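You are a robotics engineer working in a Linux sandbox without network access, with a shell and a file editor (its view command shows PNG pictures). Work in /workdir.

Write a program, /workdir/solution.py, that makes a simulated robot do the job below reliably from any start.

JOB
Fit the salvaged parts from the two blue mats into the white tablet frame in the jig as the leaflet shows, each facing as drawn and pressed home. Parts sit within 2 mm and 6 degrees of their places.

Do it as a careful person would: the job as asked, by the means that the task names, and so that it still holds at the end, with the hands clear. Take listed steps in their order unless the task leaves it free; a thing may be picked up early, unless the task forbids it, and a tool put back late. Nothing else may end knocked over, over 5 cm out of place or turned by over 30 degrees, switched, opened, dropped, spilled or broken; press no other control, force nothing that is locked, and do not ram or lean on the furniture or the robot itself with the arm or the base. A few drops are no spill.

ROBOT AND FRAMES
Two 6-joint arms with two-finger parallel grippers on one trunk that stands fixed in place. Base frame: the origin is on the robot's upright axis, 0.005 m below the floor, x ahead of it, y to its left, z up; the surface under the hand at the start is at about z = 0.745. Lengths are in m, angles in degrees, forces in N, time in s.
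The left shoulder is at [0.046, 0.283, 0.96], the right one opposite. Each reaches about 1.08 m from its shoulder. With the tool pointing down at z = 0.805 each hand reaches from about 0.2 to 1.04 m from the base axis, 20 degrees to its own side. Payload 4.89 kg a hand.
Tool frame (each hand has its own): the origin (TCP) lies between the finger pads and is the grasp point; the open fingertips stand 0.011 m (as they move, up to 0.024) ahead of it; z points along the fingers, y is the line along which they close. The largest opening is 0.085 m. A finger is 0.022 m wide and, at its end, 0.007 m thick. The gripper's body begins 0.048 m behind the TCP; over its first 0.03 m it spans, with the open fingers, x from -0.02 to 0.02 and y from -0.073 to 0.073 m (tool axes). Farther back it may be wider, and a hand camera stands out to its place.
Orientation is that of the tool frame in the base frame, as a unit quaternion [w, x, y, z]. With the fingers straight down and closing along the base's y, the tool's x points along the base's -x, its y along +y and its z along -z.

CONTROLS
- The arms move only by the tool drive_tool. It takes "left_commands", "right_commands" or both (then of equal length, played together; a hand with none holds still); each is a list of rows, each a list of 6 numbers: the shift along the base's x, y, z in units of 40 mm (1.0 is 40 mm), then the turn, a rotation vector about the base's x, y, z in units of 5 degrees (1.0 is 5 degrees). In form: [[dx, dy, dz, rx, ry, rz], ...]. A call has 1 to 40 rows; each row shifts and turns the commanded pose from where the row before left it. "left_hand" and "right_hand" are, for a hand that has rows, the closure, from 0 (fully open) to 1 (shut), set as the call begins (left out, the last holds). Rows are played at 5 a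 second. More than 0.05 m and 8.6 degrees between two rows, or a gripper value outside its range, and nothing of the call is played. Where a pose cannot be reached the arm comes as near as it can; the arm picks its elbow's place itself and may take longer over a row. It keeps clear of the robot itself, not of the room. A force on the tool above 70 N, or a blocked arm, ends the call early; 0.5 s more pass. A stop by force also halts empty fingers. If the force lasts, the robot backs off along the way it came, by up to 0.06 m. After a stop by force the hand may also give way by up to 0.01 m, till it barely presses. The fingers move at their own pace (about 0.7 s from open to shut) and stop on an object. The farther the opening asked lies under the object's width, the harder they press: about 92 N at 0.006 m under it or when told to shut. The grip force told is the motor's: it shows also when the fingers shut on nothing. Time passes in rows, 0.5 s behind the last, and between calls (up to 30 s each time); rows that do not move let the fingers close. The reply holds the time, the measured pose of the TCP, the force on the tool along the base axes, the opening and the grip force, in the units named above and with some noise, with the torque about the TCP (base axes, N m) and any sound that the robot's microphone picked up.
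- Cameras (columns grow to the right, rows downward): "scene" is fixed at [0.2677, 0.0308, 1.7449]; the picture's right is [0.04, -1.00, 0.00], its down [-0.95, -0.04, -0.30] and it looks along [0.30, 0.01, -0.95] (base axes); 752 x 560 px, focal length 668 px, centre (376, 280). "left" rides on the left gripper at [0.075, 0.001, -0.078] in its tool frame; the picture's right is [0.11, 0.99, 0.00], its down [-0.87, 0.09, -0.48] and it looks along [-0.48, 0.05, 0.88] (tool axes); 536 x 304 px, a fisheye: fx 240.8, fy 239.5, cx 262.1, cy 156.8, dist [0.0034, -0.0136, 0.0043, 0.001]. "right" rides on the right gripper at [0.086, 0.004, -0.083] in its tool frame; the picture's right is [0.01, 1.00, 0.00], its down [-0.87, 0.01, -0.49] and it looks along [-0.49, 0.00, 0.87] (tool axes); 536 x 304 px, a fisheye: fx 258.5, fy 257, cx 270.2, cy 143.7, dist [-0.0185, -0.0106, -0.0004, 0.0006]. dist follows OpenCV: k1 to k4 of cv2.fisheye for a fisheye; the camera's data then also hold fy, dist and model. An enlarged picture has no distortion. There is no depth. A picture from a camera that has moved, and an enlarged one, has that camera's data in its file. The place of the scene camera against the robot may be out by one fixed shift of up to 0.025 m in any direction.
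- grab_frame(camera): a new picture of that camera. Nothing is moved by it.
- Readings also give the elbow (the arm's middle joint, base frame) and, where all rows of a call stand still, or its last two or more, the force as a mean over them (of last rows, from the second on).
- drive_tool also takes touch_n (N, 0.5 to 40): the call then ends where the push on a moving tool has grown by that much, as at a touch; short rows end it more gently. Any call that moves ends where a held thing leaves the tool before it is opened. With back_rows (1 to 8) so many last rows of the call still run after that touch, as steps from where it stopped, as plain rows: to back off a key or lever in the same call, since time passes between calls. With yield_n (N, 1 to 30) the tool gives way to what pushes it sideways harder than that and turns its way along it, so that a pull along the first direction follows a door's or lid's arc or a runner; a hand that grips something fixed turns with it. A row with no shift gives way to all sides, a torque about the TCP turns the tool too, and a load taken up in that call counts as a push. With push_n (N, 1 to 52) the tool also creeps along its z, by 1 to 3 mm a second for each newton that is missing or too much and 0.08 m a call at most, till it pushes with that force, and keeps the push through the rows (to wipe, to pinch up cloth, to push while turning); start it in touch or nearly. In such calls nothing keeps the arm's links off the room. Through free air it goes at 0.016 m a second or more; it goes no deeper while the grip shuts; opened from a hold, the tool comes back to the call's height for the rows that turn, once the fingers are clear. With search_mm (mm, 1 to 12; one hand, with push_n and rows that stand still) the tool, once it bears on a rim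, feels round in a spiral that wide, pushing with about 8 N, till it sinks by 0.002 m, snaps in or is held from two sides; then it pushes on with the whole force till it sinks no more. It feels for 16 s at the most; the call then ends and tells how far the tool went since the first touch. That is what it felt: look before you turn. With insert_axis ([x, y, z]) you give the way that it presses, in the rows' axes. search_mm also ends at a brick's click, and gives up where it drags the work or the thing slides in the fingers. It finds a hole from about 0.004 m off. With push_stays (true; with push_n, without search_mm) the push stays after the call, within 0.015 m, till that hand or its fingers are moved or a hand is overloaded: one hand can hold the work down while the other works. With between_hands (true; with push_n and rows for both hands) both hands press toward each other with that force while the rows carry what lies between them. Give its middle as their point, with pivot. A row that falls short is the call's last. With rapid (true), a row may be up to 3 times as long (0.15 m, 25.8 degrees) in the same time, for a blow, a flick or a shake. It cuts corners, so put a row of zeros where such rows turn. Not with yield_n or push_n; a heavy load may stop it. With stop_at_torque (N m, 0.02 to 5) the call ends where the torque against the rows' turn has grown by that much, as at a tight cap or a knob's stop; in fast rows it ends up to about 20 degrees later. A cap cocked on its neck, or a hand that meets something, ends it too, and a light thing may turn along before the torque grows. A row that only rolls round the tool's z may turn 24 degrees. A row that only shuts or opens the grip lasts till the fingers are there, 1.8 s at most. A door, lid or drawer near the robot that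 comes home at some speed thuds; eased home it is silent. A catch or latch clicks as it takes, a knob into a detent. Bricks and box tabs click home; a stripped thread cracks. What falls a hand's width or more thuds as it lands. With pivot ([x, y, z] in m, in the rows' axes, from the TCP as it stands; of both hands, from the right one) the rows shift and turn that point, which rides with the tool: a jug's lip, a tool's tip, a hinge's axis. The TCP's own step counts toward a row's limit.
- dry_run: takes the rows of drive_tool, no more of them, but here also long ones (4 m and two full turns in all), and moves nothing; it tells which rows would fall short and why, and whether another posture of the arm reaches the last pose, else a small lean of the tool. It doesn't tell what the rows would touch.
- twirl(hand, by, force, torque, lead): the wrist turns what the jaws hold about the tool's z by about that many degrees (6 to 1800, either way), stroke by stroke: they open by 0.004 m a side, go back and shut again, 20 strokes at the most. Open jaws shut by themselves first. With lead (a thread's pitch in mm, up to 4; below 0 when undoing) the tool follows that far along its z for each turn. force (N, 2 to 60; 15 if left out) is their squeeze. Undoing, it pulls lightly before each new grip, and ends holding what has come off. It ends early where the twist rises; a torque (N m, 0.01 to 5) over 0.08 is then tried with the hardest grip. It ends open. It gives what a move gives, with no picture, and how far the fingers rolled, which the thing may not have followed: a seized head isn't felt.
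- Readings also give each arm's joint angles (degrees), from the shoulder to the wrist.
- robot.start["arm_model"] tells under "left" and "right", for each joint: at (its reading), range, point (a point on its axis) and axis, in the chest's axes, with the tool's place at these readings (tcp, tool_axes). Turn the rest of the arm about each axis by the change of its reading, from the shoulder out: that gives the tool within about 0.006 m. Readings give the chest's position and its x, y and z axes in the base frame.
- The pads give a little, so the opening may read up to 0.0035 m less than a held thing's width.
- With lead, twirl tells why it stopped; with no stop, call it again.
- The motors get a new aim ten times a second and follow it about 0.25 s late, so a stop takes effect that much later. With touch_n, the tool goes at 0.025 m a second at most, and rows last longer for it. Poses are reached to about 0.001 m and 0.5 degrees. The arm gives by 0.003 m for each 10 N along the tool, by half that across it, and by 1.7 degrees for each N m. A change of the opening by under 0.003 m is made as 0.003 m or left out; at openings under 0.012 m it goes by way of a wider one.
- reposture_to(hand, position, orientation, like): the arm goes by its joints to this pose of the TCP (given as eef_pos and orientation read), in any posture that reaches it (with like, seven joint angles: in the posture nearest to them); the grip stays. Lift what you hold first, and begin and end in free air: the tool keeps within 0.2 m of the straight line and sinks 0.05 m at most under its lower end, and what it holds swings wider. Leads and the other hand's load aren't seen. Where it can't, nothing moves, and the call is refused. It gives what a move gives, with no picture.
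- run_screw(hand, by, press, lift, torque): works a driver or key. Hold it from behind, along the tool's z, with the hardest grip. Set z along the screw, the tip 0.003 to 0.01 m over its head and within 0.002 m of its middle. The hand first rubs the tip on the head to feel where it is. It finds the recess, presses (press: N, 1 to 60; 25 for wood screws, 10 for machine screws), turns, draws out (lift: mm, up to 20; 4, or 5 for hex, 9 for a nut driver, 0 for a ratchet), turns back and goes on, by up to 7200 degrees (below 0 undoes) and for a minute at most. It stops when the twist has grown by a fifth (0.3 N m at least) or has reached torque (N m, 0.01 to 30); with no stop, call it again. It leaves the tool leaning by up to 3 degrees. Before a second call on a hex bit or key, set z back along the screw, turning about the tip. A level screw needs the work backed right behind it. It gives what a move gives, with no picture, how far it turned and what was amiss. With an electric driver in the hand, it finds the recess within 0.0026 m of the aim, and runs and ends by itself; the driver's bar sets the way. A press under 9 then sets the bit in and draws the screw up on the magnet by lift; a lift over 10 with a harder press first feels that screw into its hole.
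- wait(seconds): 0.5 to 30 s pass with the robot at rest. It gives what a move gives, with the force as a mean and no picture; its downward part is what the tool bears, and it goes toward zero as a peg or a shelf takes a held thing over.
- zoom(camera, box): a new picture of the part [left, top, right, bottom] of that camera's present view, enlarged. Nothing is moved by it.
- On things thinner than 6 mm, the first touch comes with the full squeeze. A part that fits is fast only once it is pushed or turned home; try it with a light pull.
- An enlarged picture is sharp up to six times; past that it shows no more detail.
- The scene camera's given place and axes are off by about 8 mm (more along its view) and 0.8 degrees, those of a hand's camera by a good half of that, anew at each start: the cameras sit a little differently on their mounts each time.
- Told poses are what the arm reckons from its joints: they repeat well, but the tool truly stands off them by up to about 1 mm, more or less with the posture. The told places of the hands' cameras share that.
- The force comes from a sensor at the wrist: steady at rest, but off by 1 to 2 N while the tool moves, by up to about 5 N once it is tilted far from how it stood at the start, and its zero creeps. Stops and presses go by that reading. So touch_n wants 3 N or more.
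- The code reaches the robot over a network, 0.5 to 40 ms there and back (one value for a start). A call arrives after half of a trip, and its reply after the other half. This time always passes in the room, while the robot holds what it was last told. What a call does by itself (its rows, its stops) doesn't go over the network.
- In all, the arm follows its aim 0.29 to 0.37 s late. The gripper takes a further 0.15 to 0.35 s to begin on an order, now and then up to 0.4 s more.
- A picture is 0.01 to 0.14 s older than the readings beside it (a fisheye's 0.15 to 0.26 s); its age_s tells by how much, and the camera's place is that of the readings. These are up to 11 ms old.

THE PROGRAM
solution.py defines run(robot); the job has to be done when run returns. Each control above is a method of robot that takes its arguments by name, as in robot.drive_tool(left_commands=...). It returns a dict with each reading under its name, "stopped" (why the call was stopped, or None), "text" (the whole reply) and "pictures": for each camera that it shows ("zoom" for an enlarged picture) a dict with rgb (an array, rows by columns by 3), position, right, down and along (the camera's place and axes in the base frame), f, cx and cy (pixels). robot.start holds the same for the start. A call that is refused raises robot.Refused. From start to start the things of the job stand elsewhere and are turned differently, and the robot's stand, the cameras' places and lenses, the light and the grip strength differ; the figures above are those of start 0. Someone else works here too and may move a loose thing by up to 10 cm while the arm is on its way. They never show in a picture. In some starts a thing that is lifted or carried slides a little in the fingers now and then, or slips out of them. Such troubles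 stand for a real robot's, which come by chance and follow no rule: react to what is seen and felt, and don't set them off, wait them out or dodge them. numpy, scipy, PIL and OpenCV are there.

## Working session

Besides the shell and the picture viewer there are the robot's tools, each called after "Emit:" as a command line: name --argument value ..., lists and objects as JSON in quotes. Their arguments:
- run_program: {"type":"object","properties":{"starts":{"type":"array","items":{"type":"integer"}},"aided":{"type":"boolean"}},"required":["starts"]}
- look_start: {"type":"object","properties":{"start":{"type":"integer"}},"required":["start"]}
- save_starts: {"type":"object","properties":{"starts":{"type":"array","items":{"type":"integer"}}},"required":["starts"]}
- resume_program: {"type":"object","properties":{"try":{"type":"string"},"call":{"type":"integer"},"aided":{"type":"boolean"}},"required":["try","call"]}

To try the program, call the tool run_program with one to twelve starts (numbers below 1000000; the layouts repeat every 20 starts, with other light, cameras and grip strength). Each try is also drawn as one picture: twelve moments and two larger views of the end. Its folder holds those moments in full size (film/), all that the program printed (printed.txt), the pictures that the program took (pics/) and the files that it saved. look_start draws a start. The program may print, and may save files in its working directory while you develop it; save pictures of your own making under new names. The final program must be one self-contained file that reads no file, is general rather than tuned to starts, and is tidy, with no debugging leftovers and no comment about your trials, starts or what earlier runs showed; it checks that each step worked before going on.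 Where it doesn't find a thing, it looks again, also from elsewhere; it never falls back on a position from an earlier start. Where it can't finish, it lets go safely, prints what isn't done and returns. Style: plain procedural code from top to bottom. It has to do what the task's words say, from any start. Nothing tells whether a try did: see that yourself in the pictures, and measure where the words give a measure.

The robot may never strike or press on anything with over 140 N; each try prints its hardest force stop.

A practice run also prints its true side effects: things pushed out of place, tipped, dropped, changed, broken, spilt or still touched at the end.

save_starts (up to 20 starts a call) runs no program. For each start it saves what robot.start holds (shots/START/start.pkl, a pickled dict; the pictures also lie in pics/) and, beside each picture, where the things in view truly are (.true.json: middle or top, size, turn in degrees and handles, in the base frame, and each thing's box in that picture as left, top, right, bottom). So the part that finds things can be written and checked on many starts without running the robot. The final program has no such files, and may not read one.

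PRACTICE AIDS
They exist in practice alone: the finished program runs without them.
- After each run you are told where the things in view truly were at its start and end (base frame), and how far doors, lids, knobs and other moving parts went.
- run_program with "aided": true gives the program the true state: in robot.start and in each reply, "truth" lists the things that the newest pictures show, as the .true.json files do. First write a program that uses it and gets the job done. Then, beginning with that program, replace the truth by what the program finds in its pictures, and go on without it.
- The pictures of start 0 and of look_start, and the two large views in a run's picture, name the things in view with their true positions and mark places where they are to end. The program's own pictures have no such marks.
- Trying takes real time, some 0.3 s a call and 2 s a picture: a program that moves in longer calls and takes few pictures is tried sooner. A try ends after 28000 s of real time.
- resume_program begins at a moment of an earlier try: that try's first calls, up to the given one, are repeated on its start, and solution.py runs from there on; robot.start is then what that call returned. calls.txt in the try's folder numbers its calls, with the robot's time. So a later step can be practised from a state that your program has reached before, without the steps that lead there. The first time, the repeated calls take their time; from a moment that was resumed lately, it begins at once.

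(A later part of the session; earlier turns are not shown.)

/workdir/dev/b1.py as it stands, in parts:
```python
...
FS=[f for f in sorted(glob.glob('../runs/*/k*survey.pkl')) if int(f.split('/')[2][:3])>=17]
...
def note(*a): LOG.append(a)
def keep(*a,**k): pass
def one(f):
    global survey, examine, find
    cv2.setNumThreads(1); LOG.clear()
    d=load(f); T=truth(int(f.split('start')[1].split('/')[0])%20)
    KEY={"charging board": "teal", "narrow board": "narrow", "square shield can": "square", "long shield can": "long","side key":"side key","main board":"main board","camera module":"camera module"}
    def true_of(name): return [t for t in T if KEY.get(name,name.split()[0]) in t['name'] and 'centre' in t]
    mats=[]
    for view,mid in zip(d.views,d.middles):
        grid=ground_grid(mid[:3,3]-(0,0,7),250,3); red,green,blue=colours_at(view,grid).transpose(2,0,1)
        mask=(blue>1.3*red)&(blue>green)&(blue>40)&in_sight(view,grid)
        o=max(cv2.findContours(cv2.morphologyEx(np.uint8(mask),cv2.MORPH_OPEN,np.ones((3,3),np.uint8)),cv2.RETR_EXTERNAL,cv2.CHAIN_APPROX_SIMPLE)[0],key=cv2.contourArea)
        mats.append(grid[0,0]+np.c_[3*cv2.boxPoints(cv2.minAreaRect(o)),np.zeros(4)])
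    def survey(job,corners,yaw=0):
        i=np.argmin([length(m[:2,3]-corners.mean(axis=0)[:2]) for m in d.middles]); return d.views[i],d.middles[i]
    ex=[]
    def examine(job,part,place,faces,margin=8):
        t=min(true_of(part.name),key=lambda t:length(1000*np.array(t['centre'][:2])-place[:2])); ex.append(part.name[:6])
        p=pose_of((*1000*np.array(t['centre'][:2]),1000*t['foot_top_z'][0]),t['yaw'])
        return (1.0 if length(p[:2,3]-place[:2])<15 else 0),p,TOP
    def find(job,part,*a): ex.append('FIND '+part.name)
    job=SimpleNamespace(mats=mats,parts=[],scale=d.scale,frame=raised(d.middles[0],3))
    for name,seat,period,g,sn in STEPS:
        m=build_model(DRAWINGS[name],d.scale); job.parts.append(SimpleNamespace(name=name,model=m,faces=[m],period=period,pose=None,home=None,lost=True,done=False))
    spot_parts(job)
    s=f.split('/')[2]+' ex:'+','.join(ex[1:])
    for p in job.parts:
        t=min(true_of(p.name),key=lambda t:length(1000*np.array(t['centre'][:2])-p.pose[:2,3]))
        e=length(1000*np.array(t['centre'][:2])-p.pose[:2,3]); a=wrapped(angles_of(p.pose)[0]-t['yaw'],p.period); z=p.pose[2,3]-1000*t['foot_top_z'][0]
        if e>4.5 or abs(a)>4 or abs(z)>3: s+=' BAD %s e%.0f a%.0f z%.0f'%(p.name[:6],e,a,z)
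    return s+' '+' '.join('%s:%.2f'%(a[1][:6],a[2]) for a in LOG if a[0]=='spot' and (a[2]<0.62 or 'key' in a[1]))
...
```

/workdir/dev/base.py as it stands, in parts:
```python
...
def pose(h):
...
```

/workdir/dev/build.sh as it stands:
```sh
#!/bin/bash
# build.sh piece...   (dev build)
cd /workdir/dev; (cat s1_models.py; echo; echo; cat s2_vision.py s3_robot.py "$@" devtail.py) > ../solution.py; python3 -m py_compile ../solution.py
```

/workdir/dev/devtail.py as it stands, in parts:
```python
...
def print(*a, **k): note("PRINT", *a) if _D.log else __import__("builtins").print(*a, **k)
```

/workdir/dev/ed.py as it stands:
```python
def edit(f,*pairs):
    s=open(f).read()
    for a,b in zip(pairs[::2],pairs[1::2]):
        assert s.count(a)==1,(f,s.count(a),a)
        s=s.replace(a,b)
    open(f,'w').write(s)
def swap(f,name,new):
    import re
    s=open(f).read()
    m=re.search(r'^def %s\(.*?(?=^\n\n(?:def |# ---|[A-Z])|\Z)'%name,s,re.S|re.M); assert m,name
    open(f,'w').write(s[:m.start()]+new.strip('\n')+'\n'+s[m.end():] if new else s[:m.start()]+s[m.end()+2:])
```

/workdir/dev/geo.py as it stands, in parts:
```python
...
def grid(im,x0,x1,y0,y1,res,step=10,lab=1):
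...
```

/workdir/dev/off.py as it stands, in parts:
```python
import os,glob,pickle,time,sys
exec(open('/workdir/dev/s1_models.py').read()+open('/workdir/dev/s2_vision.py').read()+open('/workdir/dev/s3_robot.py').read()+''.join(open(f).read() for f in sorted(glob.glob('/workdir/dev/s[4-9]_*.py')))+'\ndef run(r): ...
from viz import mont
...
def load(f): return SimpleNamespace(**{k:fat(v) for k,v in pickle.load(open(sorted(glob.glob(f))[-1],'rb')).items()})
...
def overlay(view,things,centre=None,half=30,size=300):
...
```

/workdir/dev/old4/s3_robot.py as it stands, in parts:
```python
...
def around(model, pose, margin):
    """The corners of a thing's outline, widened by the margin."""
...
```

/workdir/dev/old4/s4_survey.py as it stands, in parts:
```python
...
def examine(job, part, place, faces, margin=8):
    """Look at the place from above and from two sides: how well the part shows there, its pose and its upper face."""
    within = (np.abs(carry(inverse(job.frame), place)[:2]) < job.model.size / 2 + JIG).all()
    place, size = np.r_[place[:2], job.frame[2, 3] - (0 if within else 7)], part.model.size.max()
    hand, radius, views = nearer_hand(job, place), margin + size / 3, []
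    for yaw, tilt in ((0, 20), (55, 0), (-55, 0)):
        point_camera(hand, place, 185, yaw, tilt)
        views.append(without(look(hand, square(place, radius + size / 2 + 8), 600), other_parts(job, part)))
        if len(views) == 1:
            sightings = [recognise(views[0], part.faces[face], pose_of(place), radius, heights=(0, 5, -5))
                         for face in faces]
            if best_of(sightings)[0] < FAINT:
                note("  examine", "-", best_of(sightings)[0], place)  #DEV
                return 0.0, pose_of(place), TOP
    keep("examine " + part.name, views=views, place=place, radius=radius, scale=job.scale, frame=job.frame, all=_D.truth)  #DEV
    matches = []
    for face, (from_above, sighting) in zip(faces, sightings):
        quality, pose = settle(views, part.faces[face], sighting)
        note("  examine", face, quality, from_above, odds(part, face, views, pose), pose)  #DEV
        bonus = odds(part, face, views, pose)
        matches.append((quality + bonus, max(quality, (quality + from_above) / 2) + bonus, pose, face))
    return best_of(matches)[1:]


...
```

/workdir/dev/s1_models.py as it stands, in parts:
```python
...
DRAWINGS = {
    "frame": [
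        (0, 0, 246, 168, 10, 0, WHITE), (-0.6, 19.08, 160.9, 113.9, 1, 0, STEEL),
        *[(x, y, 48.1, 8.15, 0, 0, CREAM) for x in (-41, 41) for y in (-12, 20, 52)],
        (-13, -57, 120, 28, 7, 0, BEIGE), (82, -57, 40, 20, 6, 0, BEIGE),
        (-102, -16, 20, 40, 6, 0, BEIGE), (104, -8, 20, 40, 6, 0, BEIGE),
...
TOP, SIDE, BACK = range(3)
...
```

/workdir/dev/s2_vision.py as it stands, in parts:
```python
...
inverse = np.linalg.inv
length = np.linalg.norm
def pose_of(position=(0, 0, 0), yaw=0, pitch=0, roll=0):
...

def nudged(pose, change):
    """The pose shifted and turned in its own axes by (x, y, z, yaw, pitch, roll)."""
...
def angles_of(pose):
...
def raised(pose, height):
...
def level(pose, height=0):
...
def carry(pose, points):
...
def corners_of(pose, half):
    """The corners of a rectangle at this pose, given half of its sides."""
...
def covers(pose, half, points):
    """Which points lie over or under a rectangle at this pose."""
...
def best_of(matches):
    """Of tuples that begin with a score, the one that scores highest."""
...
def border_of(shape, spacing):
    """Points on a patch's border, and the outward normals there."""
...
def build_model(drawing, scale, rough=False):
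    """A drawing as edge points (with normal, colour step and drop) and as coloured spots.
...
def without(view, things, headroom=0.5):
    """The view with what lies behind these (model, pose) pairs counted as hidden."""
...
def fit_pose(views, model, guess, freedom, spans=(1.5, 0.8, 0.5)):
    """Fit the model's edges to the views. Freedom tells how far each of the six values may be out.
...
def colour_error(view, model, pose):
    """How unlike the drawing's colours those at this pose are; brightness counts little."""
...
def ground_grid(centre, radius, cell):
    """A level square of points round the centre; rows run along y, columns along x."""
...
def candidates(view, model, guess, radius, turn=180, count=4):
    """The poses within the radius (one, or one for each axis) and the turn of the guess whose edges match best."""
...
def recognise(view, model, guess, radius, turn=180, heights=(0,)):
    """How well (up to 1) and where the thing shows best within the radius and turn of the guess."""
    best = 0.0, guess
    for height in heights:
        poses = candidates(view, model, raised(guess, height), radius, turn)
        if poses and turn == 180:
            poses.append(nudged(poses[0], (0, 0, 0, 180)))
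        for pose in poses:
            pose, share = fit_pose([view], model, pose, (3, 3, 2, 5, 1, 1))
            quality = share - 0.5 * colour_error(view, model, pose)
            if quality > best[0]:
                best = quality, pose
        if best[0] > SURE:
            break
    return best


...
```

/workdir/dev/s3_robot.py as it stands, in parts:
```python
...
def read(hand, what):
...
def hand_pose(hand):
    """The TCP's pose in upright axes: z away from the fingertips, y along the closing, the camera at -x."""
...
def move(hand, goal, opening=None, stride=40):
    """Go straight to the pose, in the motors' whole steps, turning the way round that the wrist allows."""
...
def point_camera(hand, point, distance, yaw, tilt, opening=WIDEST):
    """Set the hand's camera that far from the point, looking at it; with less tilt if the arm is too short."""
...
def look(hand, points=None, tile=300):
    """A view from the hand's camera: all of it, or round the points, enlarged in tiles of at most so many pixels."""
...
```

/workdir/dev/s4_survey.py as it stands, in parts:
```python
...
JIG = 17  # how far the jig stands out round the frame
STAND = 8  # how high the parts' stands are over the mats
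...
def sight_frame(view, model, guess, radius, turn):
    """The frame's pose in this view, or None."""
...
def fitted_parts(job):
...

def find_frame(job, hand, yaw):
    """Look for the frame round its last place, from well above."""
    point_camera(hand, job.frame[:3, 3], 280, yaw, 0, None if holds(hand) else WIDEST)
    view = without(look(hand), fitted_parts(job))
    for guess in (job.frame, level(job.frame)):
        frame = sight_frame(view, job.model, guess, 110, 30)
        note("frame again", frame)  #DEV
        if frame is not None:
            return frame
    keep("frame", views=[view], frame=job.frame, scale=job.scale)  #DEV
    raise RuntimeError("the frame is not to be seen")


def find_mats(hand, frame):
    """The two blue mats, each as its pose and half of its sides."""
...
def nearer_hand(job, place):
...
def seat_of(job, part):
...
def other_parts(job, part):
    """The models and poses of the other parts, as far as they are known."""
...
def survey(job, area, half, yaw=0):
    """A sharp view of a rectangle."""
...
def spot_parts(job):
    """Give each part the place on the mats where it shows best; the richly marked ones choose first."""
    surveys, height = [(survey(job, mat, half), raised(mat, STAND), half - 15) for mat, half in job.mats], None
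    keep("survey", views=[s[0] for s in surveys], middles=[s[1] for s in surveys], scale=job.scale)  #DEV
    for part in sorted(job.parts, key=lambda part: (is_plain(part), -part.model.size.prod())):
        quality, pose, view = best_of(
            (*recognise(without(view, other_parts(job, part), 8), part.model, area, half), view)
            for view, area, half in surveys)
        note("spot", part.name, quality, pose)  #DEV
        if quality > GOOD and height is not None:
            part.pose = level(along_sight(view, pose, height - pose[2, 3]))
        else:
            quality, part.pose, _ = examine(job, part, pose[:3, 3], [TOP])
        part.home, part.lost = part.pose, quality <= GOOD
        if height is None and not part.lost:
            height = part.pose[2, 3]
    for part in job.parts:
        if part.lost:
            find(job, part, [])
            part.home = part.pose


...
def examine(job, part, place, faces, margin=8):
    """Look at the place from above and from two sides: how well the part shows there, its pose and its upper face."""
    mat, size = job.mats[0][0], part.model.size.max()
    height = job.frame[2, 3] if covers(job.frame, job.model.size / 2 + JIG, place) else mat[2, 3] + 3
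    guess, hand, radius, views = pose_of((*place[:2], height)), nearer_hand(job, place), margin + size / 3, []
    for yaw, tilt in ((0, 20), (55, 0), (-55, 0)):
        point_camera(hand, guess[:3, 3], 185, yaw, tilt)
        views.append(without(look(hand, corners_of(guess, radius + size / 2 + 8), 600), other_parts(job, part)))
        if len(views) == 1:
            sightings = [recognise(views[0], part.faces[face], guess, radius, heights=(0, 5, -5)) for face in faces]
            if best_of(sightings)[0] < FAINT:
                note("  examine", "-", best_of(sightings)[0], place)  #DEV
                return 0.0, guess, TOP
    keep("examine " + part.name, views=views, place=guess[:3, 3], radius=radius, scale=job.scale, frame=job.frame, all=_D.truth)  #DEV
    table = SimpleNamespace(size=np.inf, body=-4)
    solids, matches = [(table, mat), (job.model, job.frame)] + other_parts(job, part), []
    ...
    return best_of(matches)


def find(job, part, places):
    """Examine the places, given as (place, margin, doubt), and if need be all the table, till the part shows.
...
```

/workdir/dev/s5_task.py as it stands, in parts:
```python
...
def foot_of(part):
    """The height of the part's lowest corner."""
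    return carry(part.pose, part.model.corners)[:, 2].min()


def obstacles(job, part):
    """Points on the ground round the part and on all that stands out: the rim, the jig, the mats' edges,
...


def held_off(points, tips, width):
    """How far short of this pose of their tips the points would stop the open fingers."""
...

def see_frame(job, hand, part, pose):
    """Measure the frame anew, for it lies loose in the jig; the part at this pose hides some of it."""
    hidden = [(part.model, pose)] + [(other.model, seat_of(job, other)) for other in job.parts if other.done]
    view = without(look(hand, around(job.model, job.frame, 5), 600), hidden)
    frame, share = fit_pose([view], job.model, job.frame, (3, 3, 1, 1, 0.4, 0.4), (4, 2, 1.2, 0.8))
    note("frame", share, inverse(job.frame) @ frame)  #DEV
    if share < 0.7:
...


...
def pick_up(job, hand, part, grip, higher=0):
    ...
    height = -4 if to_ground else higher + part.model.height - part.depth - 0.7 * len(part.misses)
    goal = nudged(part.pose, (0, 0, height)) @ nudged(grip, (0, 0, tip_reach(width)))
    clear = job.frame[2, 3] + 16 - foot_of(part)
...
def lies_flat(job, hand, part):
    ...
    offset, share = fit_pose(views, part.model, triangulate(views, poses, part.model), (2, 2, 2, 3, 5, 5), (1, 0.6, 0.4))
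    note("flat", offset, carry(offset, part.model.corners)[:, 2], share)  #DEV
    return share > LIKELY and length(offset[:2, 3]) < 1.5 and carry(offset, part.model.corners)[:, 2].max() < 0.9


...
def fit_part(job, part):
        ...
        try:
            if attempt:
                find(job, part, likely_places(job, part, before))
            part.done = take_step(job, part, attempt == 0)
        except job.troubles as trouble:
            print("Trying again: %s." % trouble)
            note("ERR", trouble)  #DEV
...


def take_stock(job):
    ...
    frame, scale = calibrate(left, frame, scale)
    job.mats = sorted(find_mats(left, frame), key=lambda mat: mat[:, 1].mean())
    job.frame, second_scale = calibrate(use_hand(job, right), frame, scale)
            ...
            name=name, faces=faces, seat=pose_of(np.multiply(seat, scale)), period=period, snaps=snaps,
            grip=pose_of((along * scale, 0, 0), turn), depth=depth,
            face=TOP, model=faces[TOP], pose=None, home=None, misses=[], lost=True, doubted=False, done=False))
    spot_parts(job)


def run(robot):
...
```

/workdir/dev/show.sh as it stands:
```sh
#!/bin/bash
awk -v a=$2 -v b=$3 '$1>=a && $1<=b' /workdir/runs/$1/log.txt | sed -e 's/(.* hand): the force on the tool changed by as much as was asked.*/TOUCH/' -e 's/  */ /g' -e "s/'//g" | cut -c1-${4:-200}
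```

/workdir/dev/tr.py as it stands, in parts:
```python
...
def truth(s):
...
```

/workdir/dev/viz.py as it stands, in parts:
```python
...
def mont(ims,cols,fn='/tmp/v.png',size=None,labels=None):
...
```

```bash
cd /workdir/dev && python3 - <<'E'
from ed import *
s=open('s3_robot.py').read().rstrip('\n')+'\n'; open('s3_robot.py','w').write(s)
f='s4_survey.py'
swap(f,'find_frame','''
def track_frame(job, hand, covering=()):
    """Measure the frame anew, for it lies loose in the jig; if need be from farther off. Tells whether it was seen."""
    hidden, back = [*fitted_parts(job), *covering], hand_pose(hand)
    view = without(look(hand, around(job.model, job.frame, 5), 600), hidden)
    frame, share = fit_pose([view], job.model, job.frame, (3, 3, 1, 1, 0.4, 0.4), (4, 2, 1.2, 0.8))
    note("frame", share, inverse(job.frame) @ frame)  #DEV
    if share < 0.7:
        point_camera(hand, job.frame[:3, 3], 280, angles_of(back)[0], 0, None)
        view = without(look(hand, corners_of(pose_of(job.frame[:3, 3]), 230), 200), fitted_parts(job))
        keep("frame", views=[view], frame=job.frame, scale=job.scale)  #DEV
        frame = sight_frame(view, job.model, level(job.frame), 110, 30)
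        note("frame again", frame)  #DEV
        move(hand, back)
    if frame is not None:
        job.frame = frame
    return frame is not None
''')
edit(f,'''    height = job.frame[2, 3] if covers(job.frame, job.model.size / 2 + JIG, place) else mat[2, 3] + 3
    guess, hand, radius, views = pose_of((*place[:2], height)), nearer_hand(job, place), margin + size / 3, []
''','''    hand, radius, views = nearer_hand(job, place), margin + size / 3, []
    guess = pose_of((*place[:2], job.frame[2, 3] if covers(job.frame, job.model.size / 2 + JIG, place) else mat[2, 3] + 3))
''')
f='s5_task.py'
swap(f,'see_frame','''
def see_frame(job, hand, part, pose):
    """Measure the frame while the part at this pose hides some of it."""
    if not track_frame(job, hand, [(part.model, pose)]):
        raise RuntimeError("the frame is not to be seen")
''')
swap(f,'obstacles','''
def tops_of(things):
    return [carry(pose, model.spots * (1.08, 1.08, 1)) for model, pose in things]


def ridges(job):
    """Points on what stands out of the frame: its rim, the seats' corners and the fitted parts."""
    points = [carry(job.frame, border_of((0, 0, *(job.model.size - 4), 0, 4.4), 3)[0])]
    for part in job.parts:
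        top = raised(seat_of(job, part), 2 if part.seat[2, 3] < 1 else 0.6)
        points += [around(part.faces[TOP], top, margins) for margins in ((1, 1), (1, -3), (-3, 1))]
    return np.vstack(points + tops_of(fitted_parts(job)))


def obstacles(job, part):
    """Points on the ground round the part, the frame, the jig, the mats' edges, the stands and the other parts."""
    ground = ground_grid((*part.pose[:2, 3], foot_of(part)), 75, 3).reshape(-1, 3)
    borders = [(job.frame, job.model.size + more, -3) for more in (JIG, 2 * JIG)]
    borders += [(mat, 2 * half, part.home[2, 3] - STAND - mat[2, 3]) for mat, half in job.mats]
    edges = [carry(pose, border_of((0, 0, *size, 0, height), 3)[0]) for pose, size, height in borders]
    stands = [carry(other.home, other.faces[TOP].spots[::5] * (0.85, 0.85, 0)) for other in job.parts]
    return np.vstack([ground, ridges(job), *edges, *stands, *tops_of(other_parts(job, part))])
''')
edit(f,"carry(part.pose, part.model.corners)","around(part.model, part.pose)",
'offset, carry(offset, part.model.corners)[:, 2], share','offset, around(part.model, offset)[:, 2], share',
"and carry(offset, part.model.corners)","and around(part.model, offset)",
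"sorted(find_mats(left, frame), key=lambda mat: mat[:, 1].mean())","sorted(find_mats(left, frame), key=lambda mat: mat[0][1, 3])",
'''    goal = nudged(part.pose, (0, 0, height)) @''','''    ridge = held_off(ridges(job), part.pose @ grip, width)
    if ridge > 0:
        height = max(height, ridge + 0.2)
    goal = nudged(part.pose, (0, 0, height)) @''',
'''            if attempt:
                find(job''','''            if attempt:
                hand = nearer_hand(job, job.frame[:3, 3])
                point_camera(hand, job.frame[:3, 3], 220, 0, 12)
                track_frame(job, hand)
                find(job''')
edit('b1.py',"        mats.append(grid[0,0]+np.c_[3*cv2.boxPoints(cv2.minAreaRect(o)),np.zeros(4)])","        mi,si,ya=cv2.minAreaRect(3*o); mats.append((pose_of(grid[0,0]+(*mi,0),ya),np.array(si)/2))",
"""    def survey(job,corners,yaw=0):
        i=np.argmin([length(m[:2,3]-corners.mean(axis=0)[:2]) for m in d.middles]); return d.views[i],d.middles[i]""","""    def survey(job,area,half,yaw=0):
        return d.views[np.argmin([length((m-area)[:2,3]) for m in d.middles])]""")
E
export OMP_NUM_THREADS=1 OPENBLAS_NUM_THREADS=1; cat > a.py <<'E'
import cProfile,pstats
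exec(open('/workdir/dev/b1.py').read().split("if __name__")[0])
cProfile.run("print(one([f for f in FS if '028_start141' in f][0]))",'/tmp/p')
pstats.Stats('/tmp/p').sort_stats('tottime').print_stats(8)
E
python3 a.py | grep -v '^$' | cut -c1-150
```

```text
028_start141 ex:flex l,headph flex l:0.56 headph:0.57 side k:0.98
Mon Jan  4 21:08:07 2027    /tmp/p
         3717074 function calls (3706935 primitive calls) in 136.198 seconds
   Ordered by: internal time
   List reduced from 414 to 8 due to restriction <8>
   ncalls  tottime  percall  cumtime  percall filename:lineno(function)
     2418  106.871    0.044  106.871    0.044 {matchTemplate}
    76837   14.130    0.000   14.130    0.000 {method 'reduce' of 'numpy.ufunc' objects}
      626    4.203    0.007   19.056    0.030 <string>:250(in_sight)
       30    2.658    0.089  131.763    4.392 <string>:395(candidates)
    68646    2.559    0.000    2.574    0.000 <string>:129(carry)
     3020    0.659    0.000    1.065    0.000 <string>:230(to_pixels)
    24221    0.502    0.000    0.723    0.000 <string>:101(pose_of)
    21000    0.335    0.000    0.788    0.000 <string>:323(edge_errors)
```

```bash
cd /workdir/dev && python3 - <<'E'
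from ed import *
edit('s2_vision.py','''        if poses and turn == 180:
            poses.append(nudged(poses[0], (0, 0, 0, 180)))
''','''        if turn == 180:
            poses += [nudged(pose, (0, 0, 0, 180)) for pose in poses]
''')
E
export OMP_NUM_THREADS=1 OPENBLAS_NUM_THREADS=1; cat > a.py <<'E'
exec(open('/workdir/dev/off.py').read())
ims=[]
for run in ('028_start141','021_start14','021_start9','023_start120','017_start43','017_start47'):
    d=load('/workdir/runs/%s/k*survey.pkl'%run); T=truth(int(run.split('start')[1])%20)
    for name in ('headphone jack','flex link','aerial block'):
        m=build_model(DRAWINGS[name],d.scale); t=[x for x in T if name in x['name']][0]; c=np.r_[np.array(t['centre'][:2])*1000,1000*t['foot_top_z'][0]]
        v=d.views[np.argmin([length(x[:3,3]-c) for x in d.middles])]; g=pose_of(c,t['yaw']); s=''
        for p0 in candidates(v,m,pose_of(c),12)[:3]:
            o=inverse(g)@p0; s+=' (%.1f %.1f %.0f)'%(*o[:2,3],angles_of(o)[0])
            for fl in (0,180):
                p,sh=fit_pose([v],m,nudged(p0,(0,0,0,fl)),(3,3,2,5,1,1)); s+=' %.2f-%.2f'%(sh,0.5*colour_error(v,m,p))
        print(run[9:],name[:4],s)
        q,p=recognise(v,m,pose_of(c),12); ims+= [overlay(v,[],c,m.size.max()*.7,250),overlay(v,[(m,p)],c,m.size.max()*.7,250)]
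mont(ims,6)
E
python3 a.py
```

```text
141 head  (-1.0 0.4 -3) 0.84-0.06 0.70-0.14 (-4.3 0.6 -3) 0.63-0.13 0.56-0.28 (2.6 0.8 -177) 0.43-0.10 0.41-0.22
141 flex  (1.4 0.0 2) 0.67-0.14 0.67-0.14 (-5.3 0.1 -2) 0.51-0.34 0.51-0.34 (7.7 -0.2 -2) 0.42-0.33 0.42-0.33
141 aeri  (1.0 -0.5 -0) 1.00-0.06 1.00-0.06 (-2.5 -0.3 -0) 0.78-0.17 0.78-0.17 (0.9 3.0 -0) 0.71-0.09 0.71-0.09
14 head  (-0.4 -0.3 2) 0.93-0.07 0.79-0.14 (-4.2 -0.1 -3) 0.61-0.13 0.53-0.28 (3.1 -0.2 -178) 0.61-0.11 0.50-0.20
14 flex  (0.1 0.5 -1) 0.76-0.10 0.76-0.10 (0.1 -3.5 -1) 0.48-0.21 0.48-0.21 (-6.9 0.2 2) 0.39-0.22 0.39-0.22
14 aeri  (0.4 0.3 1) 0.96-0.05 0.96-0.05 (0.5 -3.6 1) 0.65-0.08 0.65-0.08 (-3.3 -1.2 1) 0.68-0.16 0.68-0.16
9 head  (-0.9 1.3 -3) 0.89-0.06 0.79-0.14 (2.4 1.5 177) 0.60-0.10 0.55-0.22 (-4.8 1.5 -3) 0.62-0.13 0.59-0.31
9 flex  (-1.4 0.1 179) 0.60-0.14 0.60-0.14 (5.5 -0.1 176) 0.46-0.30 0.46-0.30 (-7.8 0.4 179) 0.38-0.34 0.38-0.33
9 aeri  (-0.5 0.6 179) 1.00-0.05 1.00-0.05 (3.1 0.9 179) 0.66-0.16 0.66-0.16 (-0.4 4.4 179) 0.76-0.07 0.76-0.07
120 head  (-0.3 0.4 -1) 0.94-0.06 0.81-0.14 (3.3 0.5 179) 0.60-0.10 0.56-0.25 (-3.8 0.6 -1) 0.73-0.15 0.63-0.38
120 flex  (-0.3 1.0 -1) 0.76-0.12 0.76-0.12 (0.0 -2.8 2) 0.66-0.24 0.66-0.24 (-6.8 0.6 2) 0.39-0.29 0.39-0.30
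120 aeri  (-0.4 -0.3 -1) 1.00-0.06 1.00-0.06 (-0.3 -3.9 -1) 0.61-0.10 0.61-0.10 (-3.8 -1.5 -1) 0.64-0.18 0.64-0.18
43 head  (-0.3 0.1 -1) 0.94-0.09 0.81-0.13 (3.2 -0.1 179) 0.66-0.12 0.52-0.16 (-3.9 -0.1 -1) 0.56-0.14 0.55-0.23
43 flex  (0.0 0.0 -1) 0.53-0.15 0.53-0.15 (-6.5 0.1 -1) 0.39-0.32 0.39-0.32 (7.0 0.3 5) 0.25-0.32 0.25-0.32
43 aeri  (-0.1 0.5 -180) 0.83-0.08 0.83-0.08 (6.8 0.5 -180) 0.65-0.39 0.65-0.39 (-0.1 4.1 -180) 0.63-0.11 0.63-0.11
47 head  (0.8 -0.2 -1) 0.97-0.05 0.88-0.14 (4.7 -0.4 179) 0.77-0.09 0.68-0.19 (-2.8 -0.2 -1) 0.73-0.14 0.75-0.34
47 flex  (0.9 -0.0 -0) 1.00-0.08 1.00-0.08 (0.8 -3.8 -0) 0.75-0.22 0.75-0.22 (-6.6 -0.2 -4) 0.36-0.25 0.36-0.26
47 aeri  (-0.5 0.9 -180) 0.99-0.10 0.99-0.10 (3.3 0.6 -180) 0.63-0.15 0.63-0.15 (6.8 2.2 -180) 0.60-0.30 0.60-0.30
```

View /tmp/v.png

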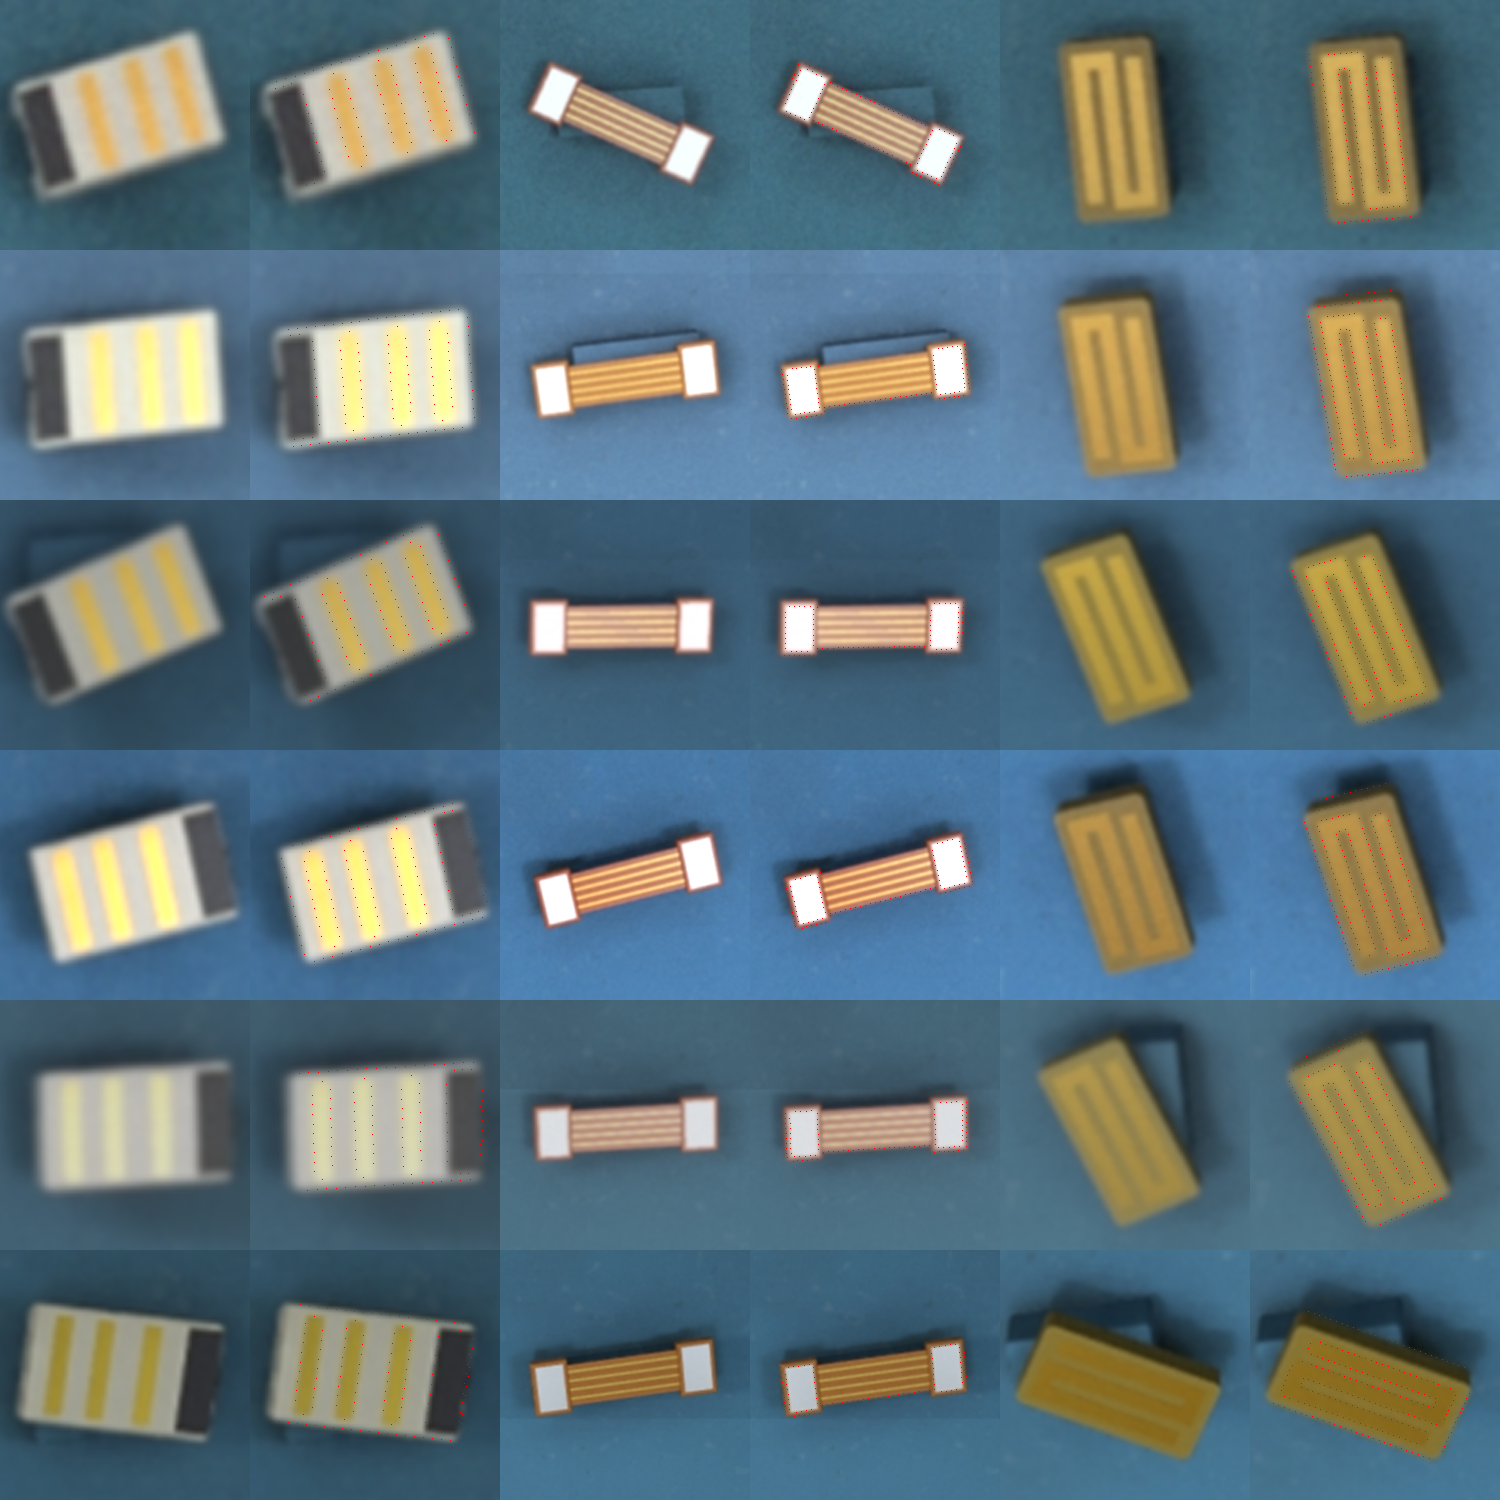

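```bash
cd /workdir/dev && python3 - <<'E'
from ed import *
edit('s4_survey.py','''        quality, pose, view = best_of(
            (*recognise(without(view, other_parts(job, part), 8), part.model, area, half), view)
            for view, area, half in surveys)
''','''        _, pose, view = best_of((*recognise(without(view, other_parts(job, part), 8), part.model, area, half), view)
                                for view, area, half in surveys)
        quality, pose = recognise(view, part.model, level(pose), 8)
''')
E
grep -n "misses" s5_task.py
```

```text
109:        risk += sum(abs(miss[:3, 1] @ start[:3, 1]) * 100 / (10 + length((miss - start)[:2, 3])) for miss in part.misses)
203:    height = -4 if to_ground else higher + part.model.height - part.depth - 0.7 * len(part.misses)
210:    part.misses.append(part.pose @ grip)
229:    part.misses, part.lost = [], True
243:    hand, part.misses = nearer_hand(job, part.pose[:3, 3]), []
392:    if part.face != TOP and lies_in_bay(job, part) and len(part.misses) < 2:
395:    choice = choose_grip(job, part, first_try) if len(part.misses) < 3 else None
454:            face=TOP, model=faces[TOP], pose=None, home=None, misses=[], lost=True, doubted=False, done=False))
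```

```bash
cd /workdir/dev && python3 - <<'E'
from ed import *
edit('s5_task.py',"    part.misses, part.lost = [], True\n","    part.misses, part.sightings, part.lost = [], [], True\n",
'''            grip=pose_of((along * scale, 0, 0), turn), depth=depth,
            face=TOP, model=faces[TOP], pose=None, home=None, misses=[], lost=True, doubted=False, done=False))''',
'''            grip=pose_of((along * scale, 0, 0), turn), depth=depth, face=TOP, model=faces[TOP], pose=None, home=None,
            misses=[], sightings=[], lost=True, doubted=False, done=False))''')
E
./show.sh 028_start141 1125 1141 170; ./build.sh s4_survey.py s5_task.py; wc -l ../solution.py
```

```text
1125 2137 ===== narrow board right face 0 seat 8.883 <0.00 0.00 0.00 | 90.00 0.00 0.00>
1126 2142 . l 17 [400.7 504.1 944.7] [-0.4 -1.2 0.1] w 85.1 g 0 
1127 2146 . r 18 {right_hand: 0.0} [855.8 -98.5 830.3] [-1.2 0.3 -0.2] w 85.1 g 0 
1128 2146 see 0.595 <2.91 -0.55 -0.95 | 13.38 -0.28 0.05>
1129 2149 . r 4 [816.2 -99.8 792.8] [-1.2 -0.3 0.1] w 85.1 g 0 
1130 2149 see 0.558 <-0.11 -0.13 -3.22 | -2.08 -0.44 0.21>
1130 2149 seen <816.96 -99.48 749.33 | -81.74 0.00 0.00> moved <2.88 0.17 -5.43 | 13.38 0.00 0.00>
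1131 2151 . r 4 {right_hand: 1.0} [817.1 -99.8 783.9] [-1.2 -0.6 0.2] w 0.0 g 56 
1132 2152 . r 1 {right_hand: 1.0} [817.1 -99.8 783.9] [-1.2 -0.5 0.6] w 0.0 g 57 
1133 2154 . r 14 {touch_n: 4} [817.1 -99.8 780.8] [-1. -0.6 0.8] w 0.0 g 60 stopped in row 7 TOUCH
1133 2154 touched 5.201
1134 2155 . r 1 [816.9 -99.9 790.5] [-0.9 -0.9 0.2] w 0.0 g 56 
1135 2156 . r 3 {right_hand: 0.62} [817.1 -99.8 792.7] [-1. -0.9 0.3] w 31.9 g 0 
1136 2157 . r 1 {right_hand: 0.62} [817.1 -99.8 792.7] [-1.1 -0.9 0.3] w 31.9 g 0 
1137 2162 . r 24 {touch_n: 4} [ 817. -100.2 770.8] [-0.2 -0.5 1.2] w 31.9 g 0 stopped in row 24 TOUCH
1138 2163 . r 2 [ 817. -100.2 770.7] [-1.2 -0.8 4.2] w 31.9 g 0 
1139 2164 . r 1 {right_hand: 0.74} [816.8 -99.9 771.5] [-1.6 -0.3 5.3] w 25.1 g 17 
1139 2164 grip -0.225 17.2 depth 9.239 [-1.6 -0.3 5.3] <0.03 0.00 -18.76 | -90.00 0.00 0.00>
1140 2167 . r 8 [816.7 -99.8 778.3] [-0.8 -0.5 0.1] w 25.1 g 18 
1140 2167 load [ 0.05 0.66 -0.22]
1141 2167 . r 1 [ 816.6 -100.1 799.2] [-1.1 0. 0. ] w 25.1 g 18 
1476 ../solution.py
```

Emit:
run_program --starts '[201,207,208,210,211,213,215,217,218,219]'

```text
start 201: the simulator could not run this start; take another

start 207: the simulator could not run this start; take another

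start 208: the simulator could not run this start; take another

start 210: the simulator could not run this start; take another

start 211: the simulator could not run this start; take another

start 213: the simulator could not run this start; take another

start 215: the simulator could not run this start; take another

start 217: the simulator could not run this start; take another

start 218: the simulator could not run this start; take another

start 219: the simulator could not run this start; take another
```

```bash
cd /workdir; ls runs | tail -12; ls runs/029* 2>/dev/null | head; df -h /workdir | tail -1; free -m | head -2; ps aux --sort=-%cpu | head -4 | cut -c1-160
```

```text
028_start154
028_start155
029_start201
029_start207
029_start208
029_start210
029_start211
029_start213
029_start215
029_start217
029_start218
029_start219
runs/029_start201:
k0046_survey.pkl
k0052_examine_battery.pkl
log.txt
pics
printed.txt
solution.py

runs/029_start207:
k0046_survey.pkl
/dev/vda        252G   13G   69G  16% /
               total        used        free      shared  buff/cache   available
Mem:            3984         405        3426          13         429        3578
USER       PID %CPU %MEM    VSZ   RSS TTY      STAT START   TIME COMMAND
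root      1601  0.4  0.0      0     0 ?        I    08:12   3:39 [kdamond.0]
root         1  0.4  0.3  65980 13836 ?        S<Ll 07:41   3:43 /process_api --firecracker-init --addr 0.0.0.0:2024 --max-ws-buffer-size 32768 --block-local-co
```

Emit:
run_program --starts '[228]'

```text
start 228: the program ran to its end; ended at 1083 s after 688 calls; force stops 0; side effects: none; picture: runs/030_start228/film.png
truly, at the start (base frame, m): flat tablet battery middle [0.798, 0.175, 0.747], turned 97.0 degrees; flat tablet battery middle [0.793, 0.08, 0.747], turned 71.0 degrees; black tablet speaker middle [0.603, 0.21, 0.747], turned 60.0 degrees; black tablet speaker middle [0.77, -0.35, 0.747], turned 1.0 degrees; green main board middle [0.678, 0.135, 0.747], turned -86.0 degrees; teal charging board middle [0.595, 0.142, 0.746], turned 171.0 degrees; long shield can middle [0.712, -0.339, 0.746], turned 103.0 degrees; square shield can middle [0.7, -0.399, 0.746], turned 102.0 degrees; orange flex link middle [0.643, -0.339, 0.746], turned -96.0 degrees; white headphone jack middle [0.583, -0.333, 0.748], turned -117.0 degrees; gold aerial block middle [0.691, -0.459, 0.747], turned -95.0 degrees; camera module middle [0.635, -0.431, 0.748], turned 81.0 degrees; red buzzer motor middle [0.574, -0.41, 0.747], turned -96.0 degrees; narrow blue board middle [0.762, -0.451, 0.746], turned -96.0 degrees; grey side key middle [0.591, 0.087, 0.747], turned 90.0 degrees; white battery middle [0.582, -0.612, 0.748], turned -105.0 degrees
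truly, at the end (base frame, m): flat tablet battery middle [0.733, -0.114, 0.75], turned -96.0 degrees; flat tablet battery middle [0.725, -0.195, 0.75], turned -96.0 degrees; black tablet speaker middle [0.691, -0.254, 0.751], turned 85.0 degrees; black tablet speaker middle [0.704, -0.05, 0.751], turned 84.0 degrees; green main board middle [0.654, -0.134, 0.75], turned -96.0 degrees; teal charging board middle [0.645, -0.228, 0.75], turned -96.0 degrees; long shield can middle [0.658, -0.096, 0.753], turned 84.0 degrees; square shield can middle [0.654, -0.134, 0.753], turned -96.0 degrees; orange flex link middle [0.648, -0.2, 0.753], turned -97.0 degrees; white headphone jack middle [0.659, -0.045, 0.751], turned -95.0 degrees; gold aerial block middle [0.748, -0.064, 0.75], turned -96.0 degrees; camera module middle [0.784, -0.061, 0.751], turned 84.0 degrees; red buzzer motor middle [0.737, -0.259, 0.751], turned -6.0 degrees; narrow blue board middle [0.767, -0.254, 0.75], turned -95.0 degrees; grey side key middle [0.765, -0.038, 0.751], turned 84.0 degrees; white battery middle [0.582, -0.612, 0.748], turned -105.0 degrees
```

```bash
cd /workdir/dev; python3 sm.py ../runs/030_start228; for d in ../runs/029_*; do echo "$d $(tail -1 $d/log.txt | cut -c1-110) | $(cat $d/printed.txt | head -c 200) $(stat -c %y $d/log.txt | cut -c12-19)"; done
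```

```text
../runs/030_start228
e
  58 chargi r g17/3.9 L3.1 *snap P52 
 103 main   l g18/3.1 L2.0 *snap P28 
 145 square r g18/3.4 L2.1 *snap P20 
 184 long   r g17/2.7 L1.5 *snap P43 
 226 flex   r g17/5.0 L2.9 *snap P0 
 261 headph r g20/3.7 L1.3 *snap P19 
 299 side   r g27/3.8 *snap L-0.1 
 324 camera r g17/4.6 L1.1 *snap P8 
 360 aerial r g18/3.8 L1.6 *snap P7 
 396 buzzer r g10/4.2 L0.9 *snap P8 
 432 narrow r g18/2.8 L1.6 *snap P13 
 469 speake r g17/3.9 L1.6 P52 flat0.2 
 521 speake r g17/3.6 L1.7 P52 flat0.0 
 573 batter l g17/4.0 L1.2 P53 flat0.3 
 626 batter r g17/3.3 L1.2 P53 flat0.3 real 1026.178 cpu 196.846 
../runs/029_start201 52 90 spot side key 0.982 <516.91 455.12 755.82 | 90.12 -0.00 0.00> |  21:27:42
../runs/029_start207 53 92 spot side key 0.986 <518.42 -270.51 747.24 | 106.29 0.28 -0.03> |  21:28:03
../runs/029_start208 54 89 spot side key 0.983 <590.35 87.13 746.89 | 89.82 0.00 0.03> |  21:27:28
../runs/029_start210 61 132 spot headphone jack 0.489 <479.51 -237.74 761.21 | -104.59 0.00 0.05> |  21:26:18
../runs/029_start211 54 90 spot side key 0.872 <442.02 412.89 746.92 | 138.80 0.61 0.01> |  21:27:35
../runs/029_start213 52 87 spot side key 0.979 <534.59 214.36 750.12 | 105.95 -0.06 -0.02> |  21:27:56
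../runs/029_start215 55 90 spot side key 0.985 <500.79 363.43 759.39 | 78.36 0.27 0.00> |  21:27:15
../runs/029_start217 52 87 spot side key 0.981 <480.20 150.90 753.71 | 79.47 0.00 -0.00> |  21:27:55
../runs/029_start218 55 91 spot side key 0.981 <447.66 322.81 761.02 | 93.49 0.28 0.02> |  21:27:07
../runs/029_start219 55 92 spot buzzer motor 0.108 <688.10 328.54 755.56 | -93.60 0.25 -0.13> |  21:25:19
```

View /workdir/runs/030_start228/film.png

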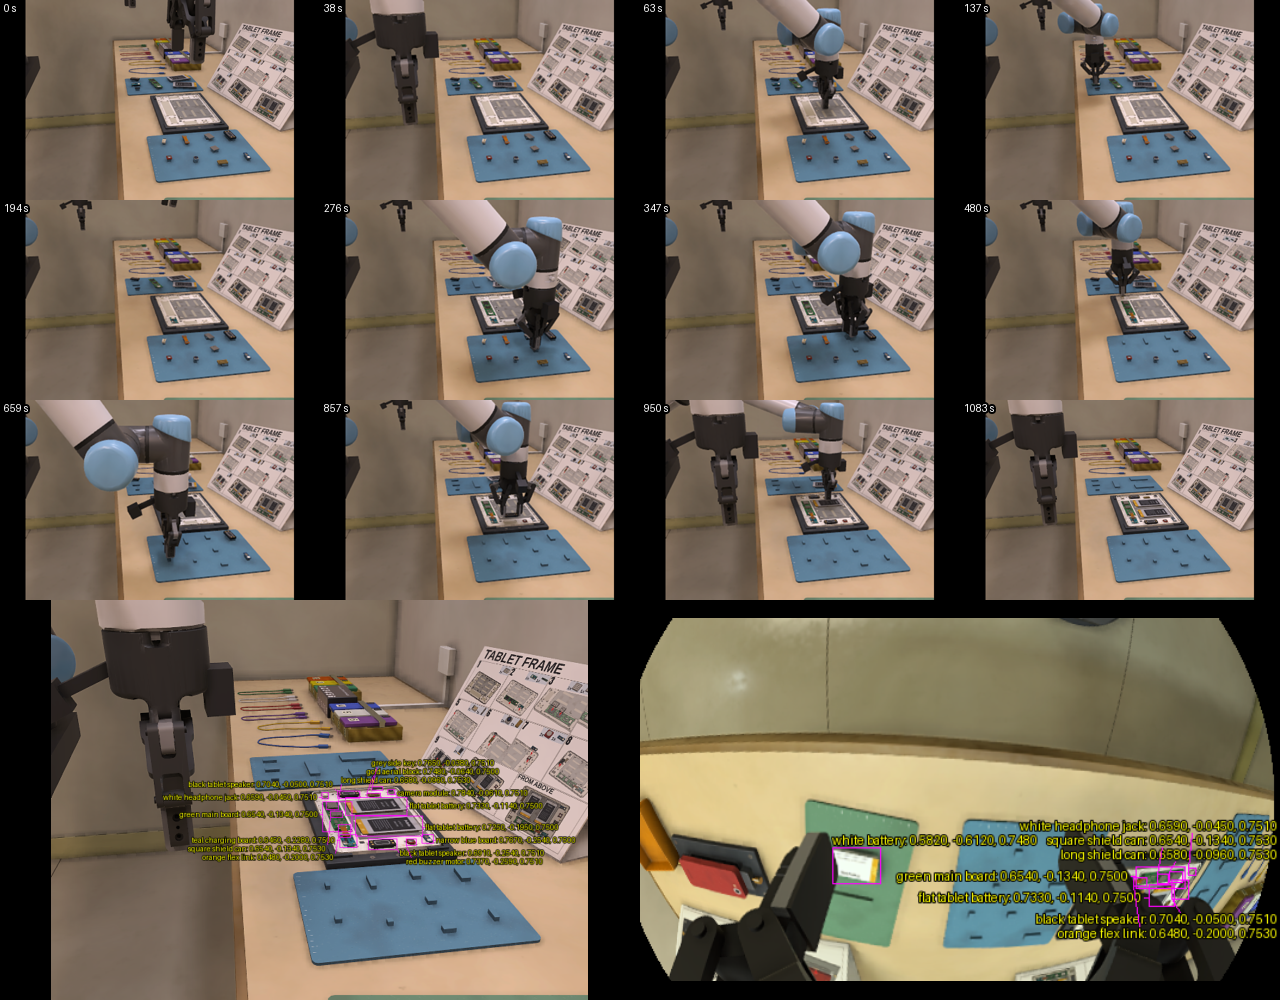

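```bash
cd /workdir/runs; for d in 029_* 030_*; do echo "$d first $(stat -c %y $d/solution.py | cut -c12-19) lastpic $(stat -c %y $d/pics/$(ls -t $d/pics | head -1) | cut -c12-19) end $(stat -c %y $d/log.txt | cut -c12-19)"; done; python3 - <<'E'
import glob,os,numpy as np
for d in sorted(glob.glob('/workdir/runs/0[123]*')):
    t=np.sort([os.path.getmtime(f) for f in glob.glob(d+'/pics/*')])
    if len(t)>2 and np.diff(t).max()>200: print(d[14:],np.sort(np.diff(t))[-2:].round(),end='; ')
E
echo; grep -h " spot " 029_start219/log.txt 029_start210/log.txt | cut -c1-90;  grep -h " examine " 029_start219/log.txt 029_start210/log.txt | cut -c1-100
```

```text
029_start201 first 21:14:39 lastpic 00:00:00 end 21:27:42
029_start207 first 21:15:08 lastpic 00:00:00 end 21:28:03
029_start208 first 21:14:09 lastpic 00:00:00 end 21:27:28
029_start210 first 21:14:40 lastpic 00:00:00 end 21:26:18
029_start211 first 21:14:10 lastpic 00:00:00 end 21:27:35
029_start213 first 21:14:39 lastpic 00:00:00 end 21:27:56
029_start215 first 21:14:08 lastpic 00:00:00 end 21:27:15
029_start217 first 21:14:40 lastpic 00:00:00 end 21:27:55
029_start218 first 21:14:09 lastpic 00:00:00 end 21:27:07
029_start219 first 21:15:08 lastpic 00:00:00 end 21:25:19
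030_start228 first 21:29:10 lastpic 00:00:00 end 21:46:16

48 75 spot battery 0.945 <528.58 -322.87 751.70 | 74.63 0.65 0.42>
55 92 spot battery 0.938 <547.95 -219.78 751.62 | 88.13 -0.20 0.27>
55 92 spot main board 0.905 <650.84 -285.11 751.41 | 64.97 -0.38 0.07>
55 92 spot charging board 0.851 <550.37 247.62 754.16 | -108.64 0.76 -0.10>
55 92 spot speaker 0.969 <714.79 -357.69 753.40 | 88.87 0.04 0.65>
55 92 spot speaker 0.968 <734.51 -297.98 752.20 | 90.06 0.01 0.34>
55 92 spot flex link 0.944 <683.29 239.89 752.84 | 85.76 -0.27 -0.46>
55 92 spot aerial block 0.958 <622.09 352.08 754.34 | 96.39 -0.05 0.14>
55 92 spot narrow board 0.882 <558.66 345.34 753.20 | 70.83 0.17 0.16>
55 92 spot buzzer motor 0.108 <688.10 328.54 755.56 | -93.60 0.25 -0.13>
48 75 spot battery 0.943 <657.73 277.18 761.06 | -68.11 -0.37 -0.17>
54 89 spot battery 0.948 <651.65 172.17 761.82 | 85.74 0.18 0.11>
54 89 spot main board 0.863 <549.19 224.47 761.01 | -96.14 -0.20 0.41>
54 89 spot charging board 0.855 <685.06 -286.14 759.90 | -120.15 0.13 -0.01>
54 89 spot speaker 0.970 <460.64 227.76 761.45 | -112.23 0.13 0.38>
54 89 spot speaker 0.969 <470.57 291.14 761.62 | -59.25 -0.02 -0.34>
54 89 spot flex link 0.428 <543.83 -254.64 758.61 | 75.15 0.32 -0.37>
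61 132 spot aerial block 0.882 <587.31 -378.95 759.47 | 87.11 0.10 -0.52>
61 132 spot narrow board 0.787 <656.88 -381.45 761.60 | -104.09 0.18 0.14>
61 132 spot buzzer motor 0.927 <460.63 -309.79 757.93 | 75.27 -0.45 -0.33>
61 132 spot headphone jack 0.489 <479.51 -237.74 761.21 | -104.59 0.00 0.05>
55 92   examine 0 0.912 0.200 0 <529.39 -322.55 751.63 | 74.71 0.00 0.00>
54 89   examine 0 0.906 0.200 0 <658.52 277.68 760.71 | -68.06 0.00 0.00>
61 132   examine 0 0.925 0.200 0 <544.07 -254.29 759.20 | 75.29 0.00 0.00>
```

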